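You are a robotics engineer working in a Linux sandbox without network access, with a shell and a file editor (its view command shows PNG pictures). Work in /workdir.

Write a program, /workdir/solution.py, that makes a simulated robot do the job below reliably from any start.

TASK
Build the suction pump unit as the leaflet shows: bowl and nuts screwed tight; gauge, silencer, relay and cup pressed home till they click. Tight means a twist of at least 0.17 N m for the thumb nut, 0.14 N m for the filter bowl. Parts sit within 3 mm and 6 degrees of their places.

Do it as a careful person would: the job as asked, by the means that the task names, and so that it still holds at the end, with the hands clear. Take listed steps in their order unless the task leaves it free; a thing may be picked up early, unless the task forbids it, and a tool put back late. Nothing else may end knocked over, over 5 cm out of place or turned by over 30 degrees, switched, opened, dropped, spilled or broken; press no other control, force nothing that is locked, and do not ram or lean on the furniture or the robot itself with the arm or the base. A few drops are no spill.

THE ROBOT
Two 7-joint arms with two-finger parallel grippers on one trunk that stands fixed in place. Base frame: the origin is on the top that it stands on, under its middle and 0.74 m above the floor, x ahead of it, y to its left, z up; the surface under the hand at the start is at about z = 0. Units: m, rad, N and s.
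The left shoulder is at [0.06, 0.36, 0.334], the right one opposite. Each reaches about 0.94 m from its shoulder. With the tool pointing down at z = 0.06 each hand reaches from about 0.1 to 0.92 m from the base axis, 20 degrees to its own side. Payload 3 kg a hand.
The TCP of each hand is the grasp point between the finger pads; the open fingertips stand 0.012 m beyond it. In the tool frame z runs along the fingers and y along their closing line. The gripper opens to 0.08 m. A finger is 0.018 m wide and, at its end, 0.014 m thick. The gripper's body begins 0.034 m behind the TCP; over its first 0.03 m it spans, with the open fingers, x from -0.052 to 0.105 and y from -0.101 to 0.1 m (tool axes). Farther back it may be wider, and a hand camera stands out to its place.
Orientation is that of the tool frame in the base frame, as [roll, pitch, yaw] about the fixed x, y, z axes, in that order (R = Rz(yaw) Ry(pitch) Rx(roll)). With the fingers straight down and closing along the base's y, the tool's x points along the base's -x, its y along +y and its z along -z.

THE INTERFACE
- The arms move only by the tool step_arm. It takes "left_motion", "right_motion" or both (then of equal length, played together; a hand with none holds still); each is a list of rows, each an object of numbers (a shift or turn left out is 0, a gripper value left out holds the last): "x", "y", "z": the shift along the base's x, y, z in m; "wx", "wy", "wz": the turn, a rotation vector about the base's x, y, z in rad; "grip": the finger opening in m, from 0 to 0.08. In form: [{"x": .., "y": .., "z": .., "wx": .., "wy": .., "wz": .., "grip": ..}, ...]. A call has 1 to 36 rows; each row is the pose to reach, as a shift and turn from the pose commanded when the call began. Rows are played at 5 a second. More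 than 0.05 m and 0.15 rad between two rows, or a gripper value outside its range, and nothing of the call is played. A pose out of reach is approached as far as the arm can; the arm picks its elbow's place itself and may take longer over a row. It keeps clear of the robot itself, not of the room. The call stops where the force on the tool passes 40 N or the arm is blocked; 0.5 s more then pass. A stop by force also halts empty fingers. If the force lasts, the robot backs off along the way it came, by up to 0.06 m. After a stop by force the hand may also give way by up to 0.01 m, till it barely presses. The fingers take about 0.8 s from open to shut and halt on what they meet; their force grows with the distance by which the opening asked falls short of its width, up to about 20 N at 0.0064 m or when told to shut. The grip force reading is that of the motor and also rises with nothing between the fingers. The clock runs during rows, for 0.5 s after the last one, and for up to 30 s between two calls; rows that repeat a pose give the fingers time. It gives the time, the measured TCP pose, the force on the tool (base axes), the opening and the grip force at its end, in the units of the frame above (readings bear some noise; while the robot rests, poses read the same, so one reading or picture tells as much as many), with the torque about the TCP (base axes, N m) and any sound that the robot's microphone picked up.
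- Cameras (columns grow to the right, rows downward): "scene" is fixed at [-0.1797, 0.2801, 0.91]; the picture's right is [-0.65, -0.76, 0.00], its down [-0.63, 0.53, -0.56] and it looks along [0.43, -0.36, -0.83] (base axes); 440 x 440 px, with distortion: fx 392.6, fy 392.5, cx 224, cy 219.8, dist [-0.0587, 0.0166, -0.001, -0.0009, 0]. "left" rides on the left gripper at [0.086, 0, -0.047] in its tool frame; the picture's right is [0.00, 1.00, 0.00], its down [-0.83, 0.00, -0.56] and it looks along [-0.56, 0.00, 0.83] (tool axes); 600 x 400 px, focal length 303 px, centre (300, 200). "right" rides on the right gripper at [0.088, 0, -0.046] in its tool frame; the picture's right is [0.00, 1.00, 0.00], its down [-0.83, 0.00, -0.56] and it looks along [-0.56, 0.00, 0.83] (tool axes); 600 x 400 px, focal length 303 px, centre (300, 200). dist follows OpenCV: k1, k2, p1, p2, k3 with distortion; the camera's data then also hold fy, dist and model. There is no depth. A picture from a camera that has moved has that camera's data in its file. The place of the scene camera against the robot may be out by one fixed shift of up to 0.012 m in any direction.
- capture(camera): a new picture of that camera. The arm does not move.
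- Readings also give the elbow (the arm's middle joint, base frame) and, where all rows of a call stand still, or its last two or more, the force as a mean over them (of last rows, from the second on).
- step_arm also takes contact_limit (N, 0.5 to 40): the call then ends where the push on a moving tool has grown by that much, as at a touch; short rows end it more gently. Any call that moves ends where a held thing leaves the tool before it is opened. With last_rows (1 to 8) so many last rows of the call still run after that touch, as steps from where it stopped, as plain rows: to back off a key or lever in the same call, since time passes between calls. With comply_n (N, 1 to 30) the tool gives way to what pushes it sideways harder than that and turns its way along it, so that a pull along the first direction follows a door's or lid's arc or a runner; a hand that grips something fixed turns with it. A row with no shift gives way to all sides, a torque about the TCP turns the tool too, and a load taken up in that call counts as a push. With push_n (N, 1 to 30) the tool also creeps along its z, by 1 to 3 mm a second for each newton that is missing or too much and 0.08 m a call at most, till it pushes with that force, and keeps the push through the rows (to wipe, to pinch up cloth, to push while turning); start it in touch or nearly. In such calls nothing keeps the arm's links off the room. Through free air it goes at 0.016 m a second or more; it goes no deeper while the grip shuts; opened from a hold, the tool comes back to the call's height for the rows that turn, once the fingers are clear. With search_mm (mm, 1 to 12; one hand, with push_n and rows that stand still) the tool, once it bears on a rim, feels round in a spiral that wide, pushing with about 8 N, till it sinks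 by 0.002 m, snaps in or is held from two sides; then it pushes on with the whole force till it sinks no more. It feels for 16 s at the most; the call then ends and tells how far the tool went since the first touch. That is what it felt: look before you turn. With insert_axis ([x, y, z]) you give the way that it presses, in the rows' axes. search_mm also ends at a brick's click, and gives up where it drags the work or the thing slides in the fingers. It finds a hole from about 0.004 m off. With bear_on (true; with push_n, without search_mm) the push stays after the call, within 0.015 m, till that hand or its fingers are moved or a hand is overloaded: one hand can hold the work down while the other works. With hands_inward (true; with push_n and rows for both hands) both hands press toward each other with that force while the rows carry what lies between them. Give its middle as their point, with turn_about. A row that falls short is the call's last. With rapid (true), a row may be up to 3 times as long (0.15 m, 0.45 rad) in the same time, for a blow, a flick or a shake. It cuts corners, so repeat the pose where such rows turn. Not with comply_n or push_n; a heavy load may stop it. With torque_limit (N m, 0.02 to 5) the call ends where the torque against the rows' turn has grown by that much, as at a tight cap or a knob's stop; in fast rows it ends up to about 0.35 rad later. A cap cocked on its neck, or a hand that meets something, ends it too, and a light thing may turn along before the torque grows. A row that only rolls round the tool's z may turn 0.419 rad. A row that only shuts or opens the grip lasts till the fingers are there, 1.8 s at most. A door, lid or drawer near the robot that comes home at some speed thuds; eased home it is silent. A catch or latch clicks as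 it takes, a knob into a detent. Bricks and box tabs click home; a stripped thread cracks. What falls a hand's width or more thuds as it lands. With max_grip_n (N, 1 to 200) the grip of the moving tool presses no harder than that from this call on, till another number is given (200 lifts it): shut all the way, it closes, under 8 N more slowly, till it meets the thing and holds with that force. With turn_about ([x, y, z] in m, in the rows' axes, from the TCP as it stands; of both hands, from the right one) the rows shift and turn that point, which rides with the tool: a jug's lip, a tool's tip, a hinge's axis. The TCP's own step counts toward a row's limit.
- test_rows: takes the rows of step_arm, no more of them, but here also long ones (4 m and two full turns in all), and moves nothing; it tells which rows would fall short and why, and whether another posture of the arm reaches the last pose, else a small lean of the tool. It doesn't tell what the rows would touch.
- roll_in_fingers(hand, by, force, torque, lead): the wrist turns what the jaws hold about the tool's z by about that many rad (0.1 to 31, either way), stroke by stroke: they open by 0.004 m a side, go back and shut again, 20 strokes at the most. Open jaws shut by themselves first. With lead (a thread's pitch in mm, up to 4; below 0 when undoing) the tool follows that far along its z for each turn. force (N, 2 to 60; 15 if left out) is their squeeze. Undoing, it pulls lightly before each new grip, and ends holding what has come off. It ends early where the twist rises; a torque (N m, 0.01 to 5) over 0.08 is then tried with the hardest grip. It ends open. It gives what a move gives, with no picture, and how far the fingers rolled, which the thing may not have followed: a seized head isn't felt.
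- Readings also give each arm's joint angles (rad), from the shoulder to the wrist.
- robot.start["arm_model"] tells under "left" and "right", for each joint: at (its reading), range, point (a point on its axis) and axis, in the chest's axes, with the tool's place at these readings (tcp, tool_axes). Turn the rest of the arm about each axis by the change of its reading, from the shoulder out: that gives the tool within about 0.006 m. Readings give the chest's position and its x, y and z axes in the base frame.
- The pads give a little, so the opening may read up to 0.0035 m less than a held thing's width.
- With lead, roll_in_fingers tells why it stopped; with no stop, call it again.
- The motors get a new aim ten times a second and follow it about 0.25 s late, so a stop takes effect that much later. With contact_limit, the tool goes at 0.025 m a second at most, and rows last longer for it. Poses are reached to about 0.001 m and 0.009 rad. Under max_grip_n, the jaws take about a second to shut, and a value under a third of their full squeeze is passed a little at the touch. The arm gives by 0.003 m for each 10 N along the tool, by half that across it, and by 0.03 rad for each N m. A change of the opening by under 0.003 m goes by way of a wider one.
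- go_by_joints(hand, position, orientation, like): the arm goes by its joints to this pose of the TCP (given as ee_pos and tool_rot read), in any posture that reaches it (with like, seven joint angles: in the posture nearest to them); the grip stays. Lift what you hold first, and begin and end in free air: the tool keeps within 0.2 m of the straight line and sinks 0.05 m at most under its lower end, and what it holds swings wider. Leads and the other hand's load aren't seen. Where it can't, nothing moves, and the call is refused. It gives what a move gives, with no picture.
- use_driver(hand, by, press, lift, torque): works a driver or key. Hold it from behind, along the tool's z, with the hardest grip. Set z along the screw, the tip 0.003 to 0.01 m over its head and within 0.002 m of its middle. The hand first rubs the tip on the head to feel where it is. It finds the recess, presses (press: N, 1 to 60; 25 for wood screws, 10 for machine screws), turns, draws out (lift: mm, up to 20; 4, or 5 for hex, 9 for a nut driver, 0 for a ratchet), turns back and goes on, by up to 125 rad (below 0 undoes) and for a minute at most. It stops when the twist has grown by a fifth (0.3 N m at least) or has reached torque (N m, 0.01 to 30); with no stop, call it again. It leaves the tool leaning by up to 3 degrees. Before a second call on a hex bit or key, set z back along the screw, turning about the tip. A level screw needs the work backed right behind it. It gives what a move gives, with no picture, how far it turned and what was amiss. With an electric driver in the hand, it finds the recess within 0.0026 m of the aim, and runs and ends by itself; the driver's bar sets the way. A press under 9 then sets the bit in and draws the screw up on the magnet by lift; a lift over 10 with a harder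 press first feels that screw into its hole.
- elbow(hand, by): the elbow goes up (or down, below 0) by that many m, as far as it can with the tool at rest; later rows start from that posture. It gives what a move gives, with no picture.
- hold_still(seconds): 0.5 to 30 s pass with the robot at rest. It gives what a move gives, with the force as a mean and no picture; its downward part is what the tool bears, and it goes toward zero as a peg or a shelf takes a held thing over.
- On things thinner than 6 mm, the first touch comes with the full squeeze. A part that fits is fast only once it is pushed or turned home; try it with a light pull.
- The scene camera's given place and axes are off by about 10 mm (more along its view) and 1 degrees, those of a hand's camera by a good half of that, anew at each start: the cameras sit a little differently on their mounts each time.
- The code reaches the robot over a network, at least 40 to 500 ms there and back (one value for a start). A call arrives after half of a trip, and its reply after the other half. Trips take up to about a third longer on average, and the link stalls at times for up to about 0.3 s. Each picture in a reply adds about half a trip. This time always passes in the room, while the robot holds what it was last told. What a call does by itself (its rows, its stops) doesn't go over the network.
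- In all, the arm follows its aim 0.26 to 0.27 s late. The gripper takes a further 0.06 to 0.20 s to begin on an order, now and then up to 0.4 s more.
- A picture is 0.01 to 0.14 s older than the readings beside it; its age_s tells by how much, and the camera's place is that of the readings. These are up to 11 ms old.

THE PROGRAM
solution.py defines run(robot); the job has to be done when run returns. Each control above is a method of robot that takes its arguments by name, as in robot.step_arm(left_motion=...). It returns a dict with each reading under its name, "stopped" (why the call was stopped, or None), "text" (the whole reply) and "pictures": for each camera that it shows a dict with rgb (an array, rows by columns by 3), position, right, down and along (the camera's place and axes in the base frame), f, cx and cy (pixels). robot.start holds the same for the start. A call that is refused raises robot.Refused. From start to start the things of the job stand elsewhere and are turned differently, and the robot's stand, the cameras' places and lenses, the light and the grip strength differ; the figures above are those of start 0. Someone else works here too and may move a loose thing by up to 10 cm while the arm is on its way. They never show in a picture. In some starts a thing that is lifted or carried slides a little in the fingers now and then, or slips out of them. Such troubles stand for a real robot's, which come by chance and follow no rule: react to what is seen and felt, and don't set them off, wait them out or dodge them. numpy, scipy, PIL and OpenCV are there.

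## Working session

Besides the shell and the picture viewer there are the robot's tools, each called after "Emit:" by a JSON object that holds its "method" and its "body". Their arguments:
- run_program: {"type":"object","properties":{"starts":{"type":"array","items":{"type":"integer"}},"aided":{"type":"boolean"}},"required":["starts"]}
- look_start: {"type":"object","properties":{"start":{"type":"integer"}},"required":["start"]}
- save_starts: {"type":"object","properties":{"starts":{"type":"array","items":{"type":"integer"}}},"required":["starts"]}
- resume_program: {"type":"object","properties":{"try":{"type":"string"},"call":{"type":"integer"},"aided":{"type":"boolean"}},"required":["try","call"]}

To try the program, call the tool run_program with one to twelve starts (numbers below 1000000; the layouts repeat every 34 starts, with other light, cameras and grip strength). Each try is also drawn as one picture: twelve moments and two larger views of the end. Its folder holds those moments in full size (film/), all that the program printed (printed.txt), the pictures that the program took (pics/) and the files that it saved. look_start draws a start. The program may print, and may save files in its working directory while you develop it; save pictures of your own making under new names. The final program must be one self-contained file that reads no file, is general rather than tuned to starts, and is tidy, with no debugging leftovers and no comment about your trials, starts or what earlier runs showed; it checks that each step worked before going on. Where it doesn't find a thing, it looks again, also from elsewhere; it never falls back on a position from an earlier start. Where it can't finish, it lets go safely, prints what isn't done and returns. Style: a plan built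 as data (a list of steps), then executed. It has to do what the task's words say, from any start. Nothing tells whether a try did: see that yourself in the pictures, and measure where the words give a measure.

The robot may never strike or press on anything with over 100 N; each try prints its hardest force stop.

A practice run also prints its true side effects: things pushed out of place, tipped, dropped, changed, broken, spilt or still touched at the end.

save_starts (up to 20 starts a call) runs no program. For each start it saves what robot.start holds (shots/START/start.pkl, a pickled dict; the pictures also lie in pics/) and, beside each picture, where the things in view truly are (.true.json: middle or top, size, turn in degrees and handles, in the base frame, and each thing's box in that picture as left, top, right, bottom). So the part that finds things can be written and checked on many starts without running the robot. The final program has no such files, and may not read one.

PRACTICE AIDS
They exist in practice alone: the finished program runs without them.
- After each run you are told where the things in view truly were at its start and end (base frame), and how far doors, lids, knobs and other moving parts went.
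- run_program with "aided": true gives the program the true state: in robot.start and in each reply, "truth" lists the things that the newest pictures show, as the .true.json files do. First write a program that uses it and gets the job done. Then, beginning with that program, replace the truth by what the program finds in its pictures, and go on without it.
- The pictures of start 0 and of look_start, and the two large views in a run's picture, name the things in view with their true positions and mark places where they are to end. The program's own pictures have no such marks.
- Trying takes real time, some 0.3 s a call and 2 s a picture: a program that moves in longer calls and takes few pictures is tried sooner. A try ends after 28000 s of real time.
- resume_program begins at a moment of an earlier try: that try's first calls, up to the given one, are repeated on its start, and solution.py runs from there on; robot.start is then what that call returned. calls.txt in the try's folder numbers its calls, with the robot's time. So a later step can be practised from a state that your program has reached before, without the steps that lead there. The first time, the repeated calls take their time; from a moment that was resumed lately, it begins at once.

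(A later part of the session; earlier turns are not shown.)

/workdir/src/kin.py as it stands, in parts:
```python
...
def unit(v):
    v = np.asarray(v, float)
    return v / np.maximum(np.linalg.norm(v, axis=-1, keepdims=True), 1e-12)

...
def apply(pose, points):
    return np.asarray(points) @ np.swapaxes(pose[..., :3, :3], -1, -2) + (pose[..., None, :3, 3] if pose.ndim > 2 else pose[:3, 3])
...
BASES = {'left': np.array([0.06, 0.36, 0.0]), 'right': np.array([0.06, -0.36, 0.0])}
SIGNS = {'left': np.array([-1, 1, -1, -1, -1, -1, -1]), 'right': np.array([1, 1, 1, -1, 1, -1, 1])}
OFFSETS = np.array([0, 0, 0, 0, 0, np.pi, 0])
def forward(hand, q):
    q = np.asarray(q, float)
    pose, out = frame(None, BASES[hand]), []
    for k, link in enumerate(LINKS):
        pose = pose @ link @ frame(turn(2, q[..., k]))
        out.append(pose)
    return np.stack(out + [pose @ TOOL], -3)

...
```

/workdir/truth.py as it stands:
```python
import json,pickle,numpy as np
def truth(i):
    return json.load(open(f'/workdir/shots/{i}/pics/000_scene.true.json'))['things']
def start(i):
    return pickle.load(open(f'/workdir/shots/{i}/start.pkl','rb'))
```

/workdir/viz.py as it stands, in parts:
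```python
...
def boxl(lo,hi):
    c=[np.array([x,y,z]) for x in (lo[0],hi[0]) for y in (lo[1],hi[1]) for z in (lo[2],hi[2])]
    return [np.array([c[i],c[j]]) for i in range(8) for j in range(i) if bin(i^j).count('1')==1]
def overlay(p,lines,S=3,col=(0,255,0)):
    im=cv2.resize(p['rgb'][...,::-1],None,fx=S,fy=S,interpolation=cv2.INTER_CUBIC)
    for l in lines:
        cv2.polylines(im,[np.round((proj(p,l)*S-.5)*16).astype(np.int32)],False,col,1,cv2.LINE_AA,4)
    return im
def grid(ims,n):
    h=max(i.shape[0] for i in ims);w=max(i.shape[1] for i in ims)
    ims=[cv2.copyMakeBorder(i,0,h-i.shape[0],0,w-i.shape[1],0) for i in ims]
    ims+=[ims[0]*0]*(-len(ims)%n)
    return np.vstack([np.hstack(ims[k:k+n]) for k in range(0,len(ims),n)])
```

```bash
cd /workdir; head -5 runs/006_start0/printed.txt; cat >> viz.py <<'E'
import pickle,glob
def load(f): return pickle.load(open(f,'rb'))
def bgr(p,gain=1.0): return cv2.convertScaleAbs(p['rgb'][...,::-1],alpha=gain)
E
python - <<'E'
from viz import *
ims=[bgr(load(f'runs/006_start0/{n}.pkl')['pic'],1.2)[::-1,::-1] for n in ['hand%d'%i for i in range(8)]+['own3']]
cv2.imwrite('pics/a.png',grid(ims,3))
ims=[]
for f in sorted(glob.glob('runs/006_start0/p_*.pkl')):
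    im=bgr(load(f)['pic'],1.3)[::-1,::-1]
    im=im[50:350,100:500].copy() if 'clamp' in f else cv2.resize(im[115:285,190:410],None,fx=1.75,fy=1.75,interpolation=cv2.INTER_CUBIC)
    cv2.putText(im,f.split('/')[-1][2:-4],(3,14),0,.5,(0,0,255));ims.append(im)
cv2.imwrite('pics/b.png',grid(ims,5))
E
```

```text
go right dq 0.61 err [-0.01 -0.    0.01 -0.    0.    0.   -0.01] [ 0.   0.  -0.2] 1.9 s real 1.5 None
clock: 1.9
left_ee_pos: [0.4928, 0.1598, 0.3523]
left_tool_rot: [3.141, 0.0, 3.141]
left_force: [0.1, -0.2, -0.4]
```

View /workdir/pics/a.png

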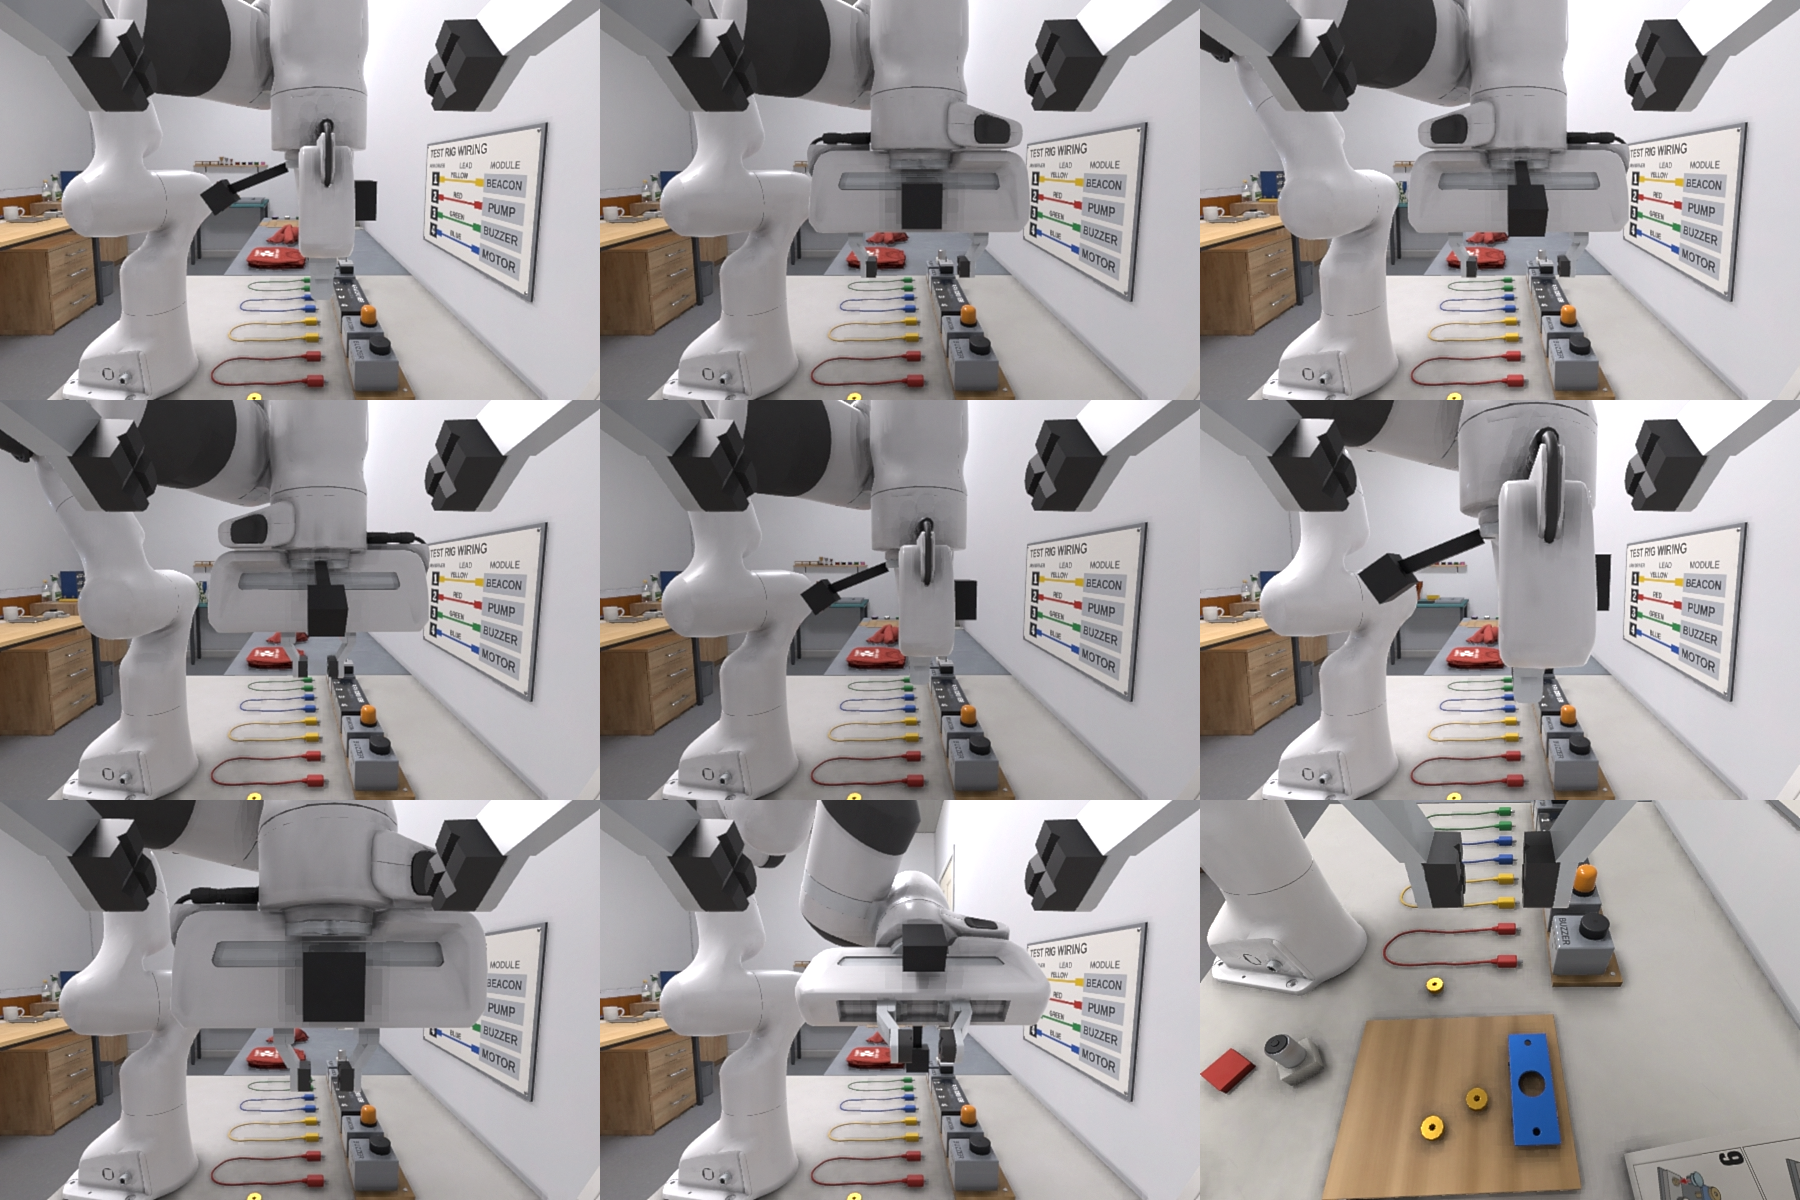

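View /workdir/pics/b.png

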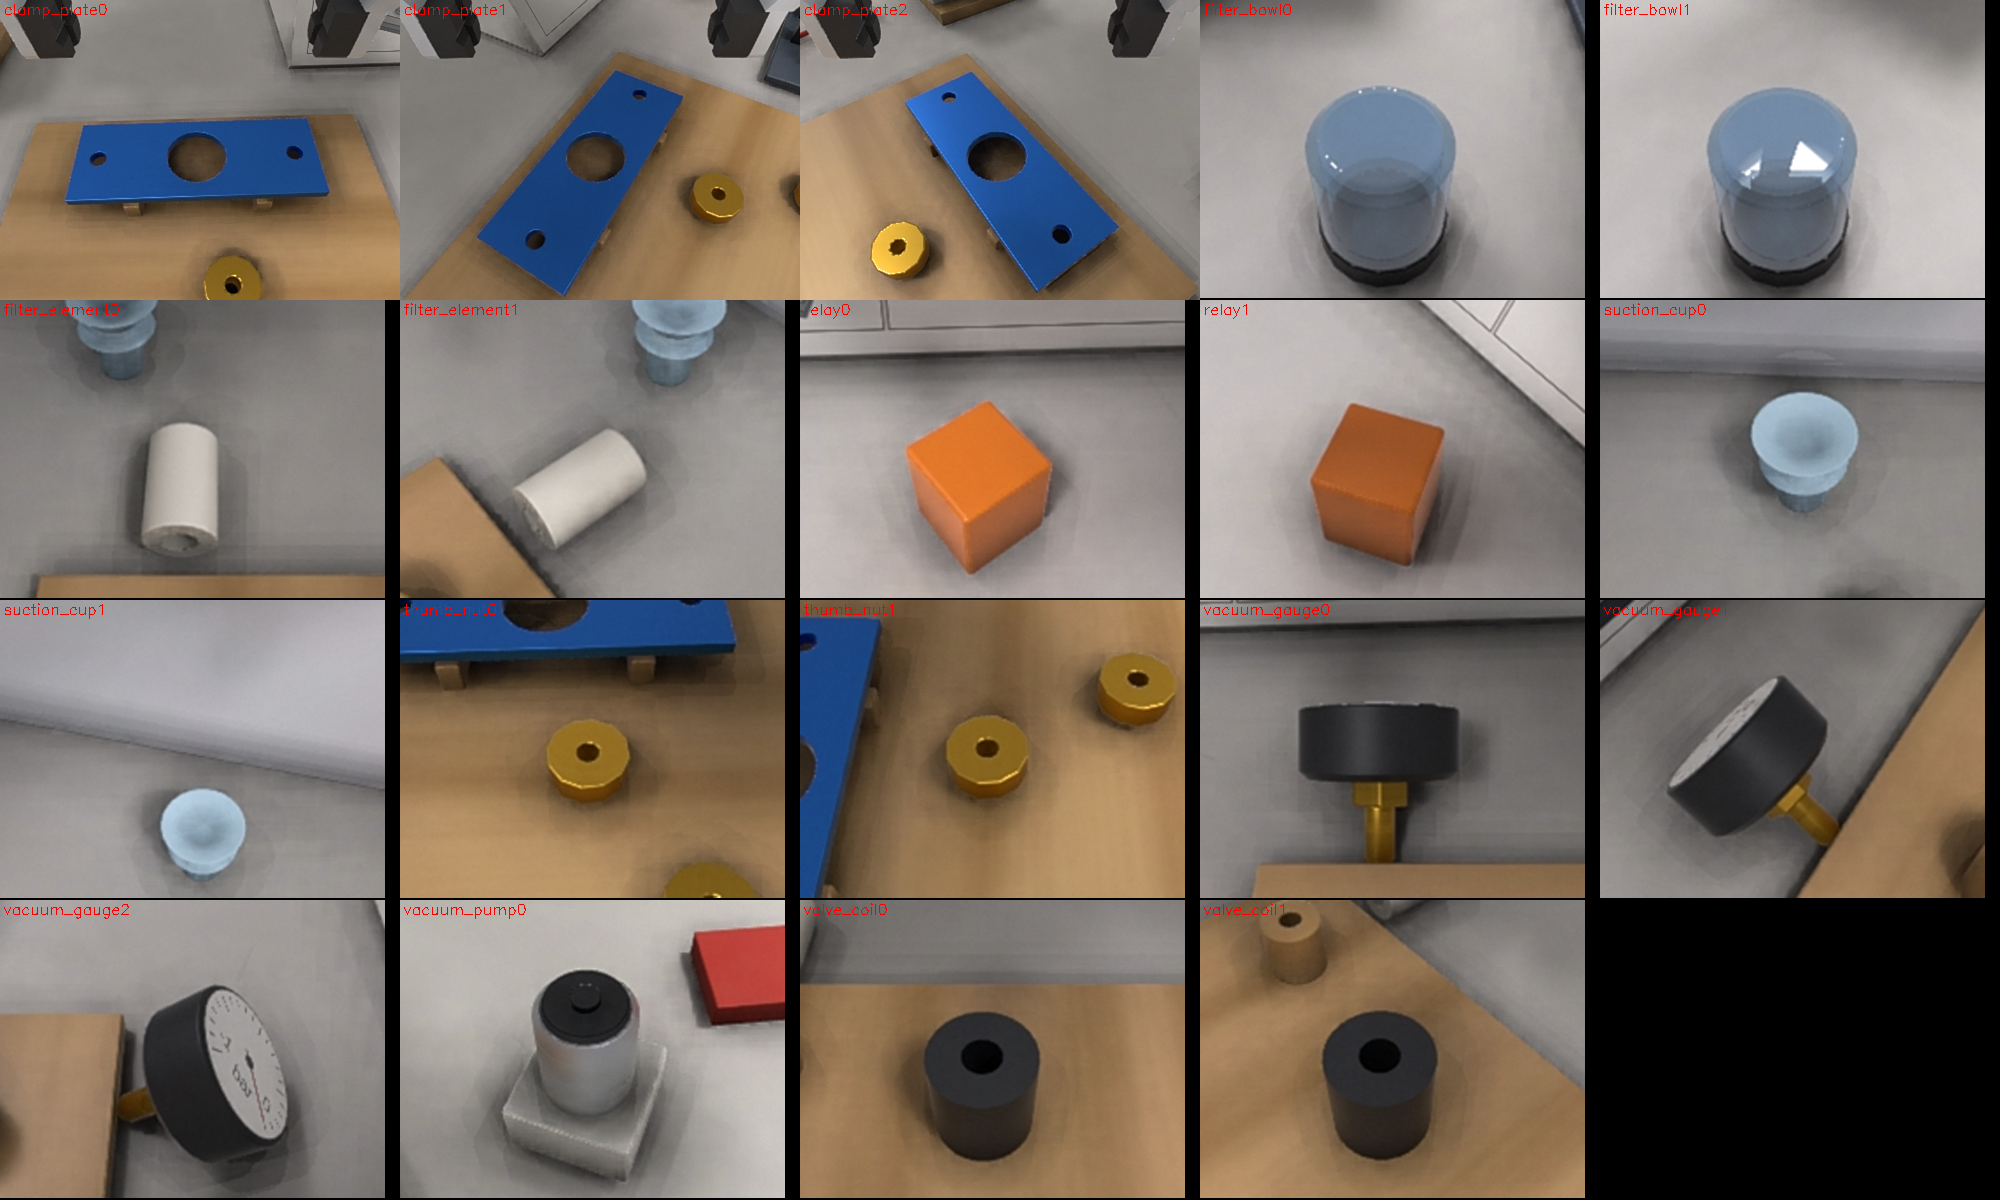

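```bash
cd /workdir; cat > t1.py <<'E'
import sys; sys.path.insert(0,'src')
from kin import *
from viz import *
from truth import *
SP={0:[(0,-.075,0,.057),(0,-.02,0,.06),(0,0,-.07,.06),(0,0,-.12,.06),(0,0,-.17,.06)],
1:[(0,0,.02,.06),(0,0,.075,.057),(0,-.07,.02,.06),(0,-.12,0,.06),(0,-.17,0,.058)],
2:[(0,0,-.1,.06),(.02,.01,-.055,.06),(.0825,.06,0,.055),(.07,.025,-.01,.058)],
3:[(0,0,.02,.057),(0,0,.06,.055),(-.05,.04,.02,.06),(-.0825,.095,0,.06)],
4:[(0,0,-.23,.06),(0,.03,-.19,.052),(0,.07,-.14,.037),(0,.08,-.1,.036),(0,.085,-.055,.04),(0,.08,0,.052),(0,.035,0,.052)],
5:[(0,0,.005,.052),(.045,.01,0,.052),(.088,.035,0,.05),(.088,-.015,0,.048)],
6:[(0,0,.075,.048),(0,.065,.082,.027),(0,-.065,.082,.027)]}
def draw(p,s,S=2):
    L=[]
    for h in SIGNS:
        F=forward(h,np.array(s[h+'_joint angles'])*SIGNS[h]+OFFSETS)
        for k,l in SP.items():
            for x in l:
                c=apply(F[k],x[:3]);d=unit(c-p['position'])
                if d@p['along']<.5 or np.linalg.norm(c-p['position'])<.15: continue
                a=unit(np.cross(d,[0,.1,1]));b=np.cross(d,a);t=np.linspace(0,6.283,30)[:,None]
                L.append(c+x[3]*(a*np.cos(t)+b*np.sin(t)))
        if np.linalg.norm(F[-1][:3,3]-p['position'])>.12:
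            w=s[h+'_opening']/2
            for lo,hi in [((-.031,-.101,-.1),(.031,.101,-.034)),((-.052,-.02,-.088),(-.03,.02,-.05)),((.078,-.016,-.075),(.108,.016,-.037)),((-.009,w,-.012),(.009,w+.014,.012)),((-.011,w,-.034),(.011,w+.026,-.012))]:
                L+=[apply(F[-1],l) for l in boxl(lo,hi)]
        B=[l+BASES[h] for l in boxl((-.154,-.095,0),(.072,.095,.14))]
        L+=[l for l in B if ((l-p['position'])@p['along']>.2).all()]
    return overlay(p,L,S)
ims=[]
for n in ('hand0','hand5','hand6'):
    d=load(f'runs/006_start0/{n}.pkl');ims.append(draw(d['pic'],d['state'])[::-1,::-1][:,100:1000])
ims.append(draw(start(15)['pictures']['scene'],start(15)))
cv2.imwrite('pics/a.png',grid(ims,2))
E
python t1.py
```

```text
(no output)
```

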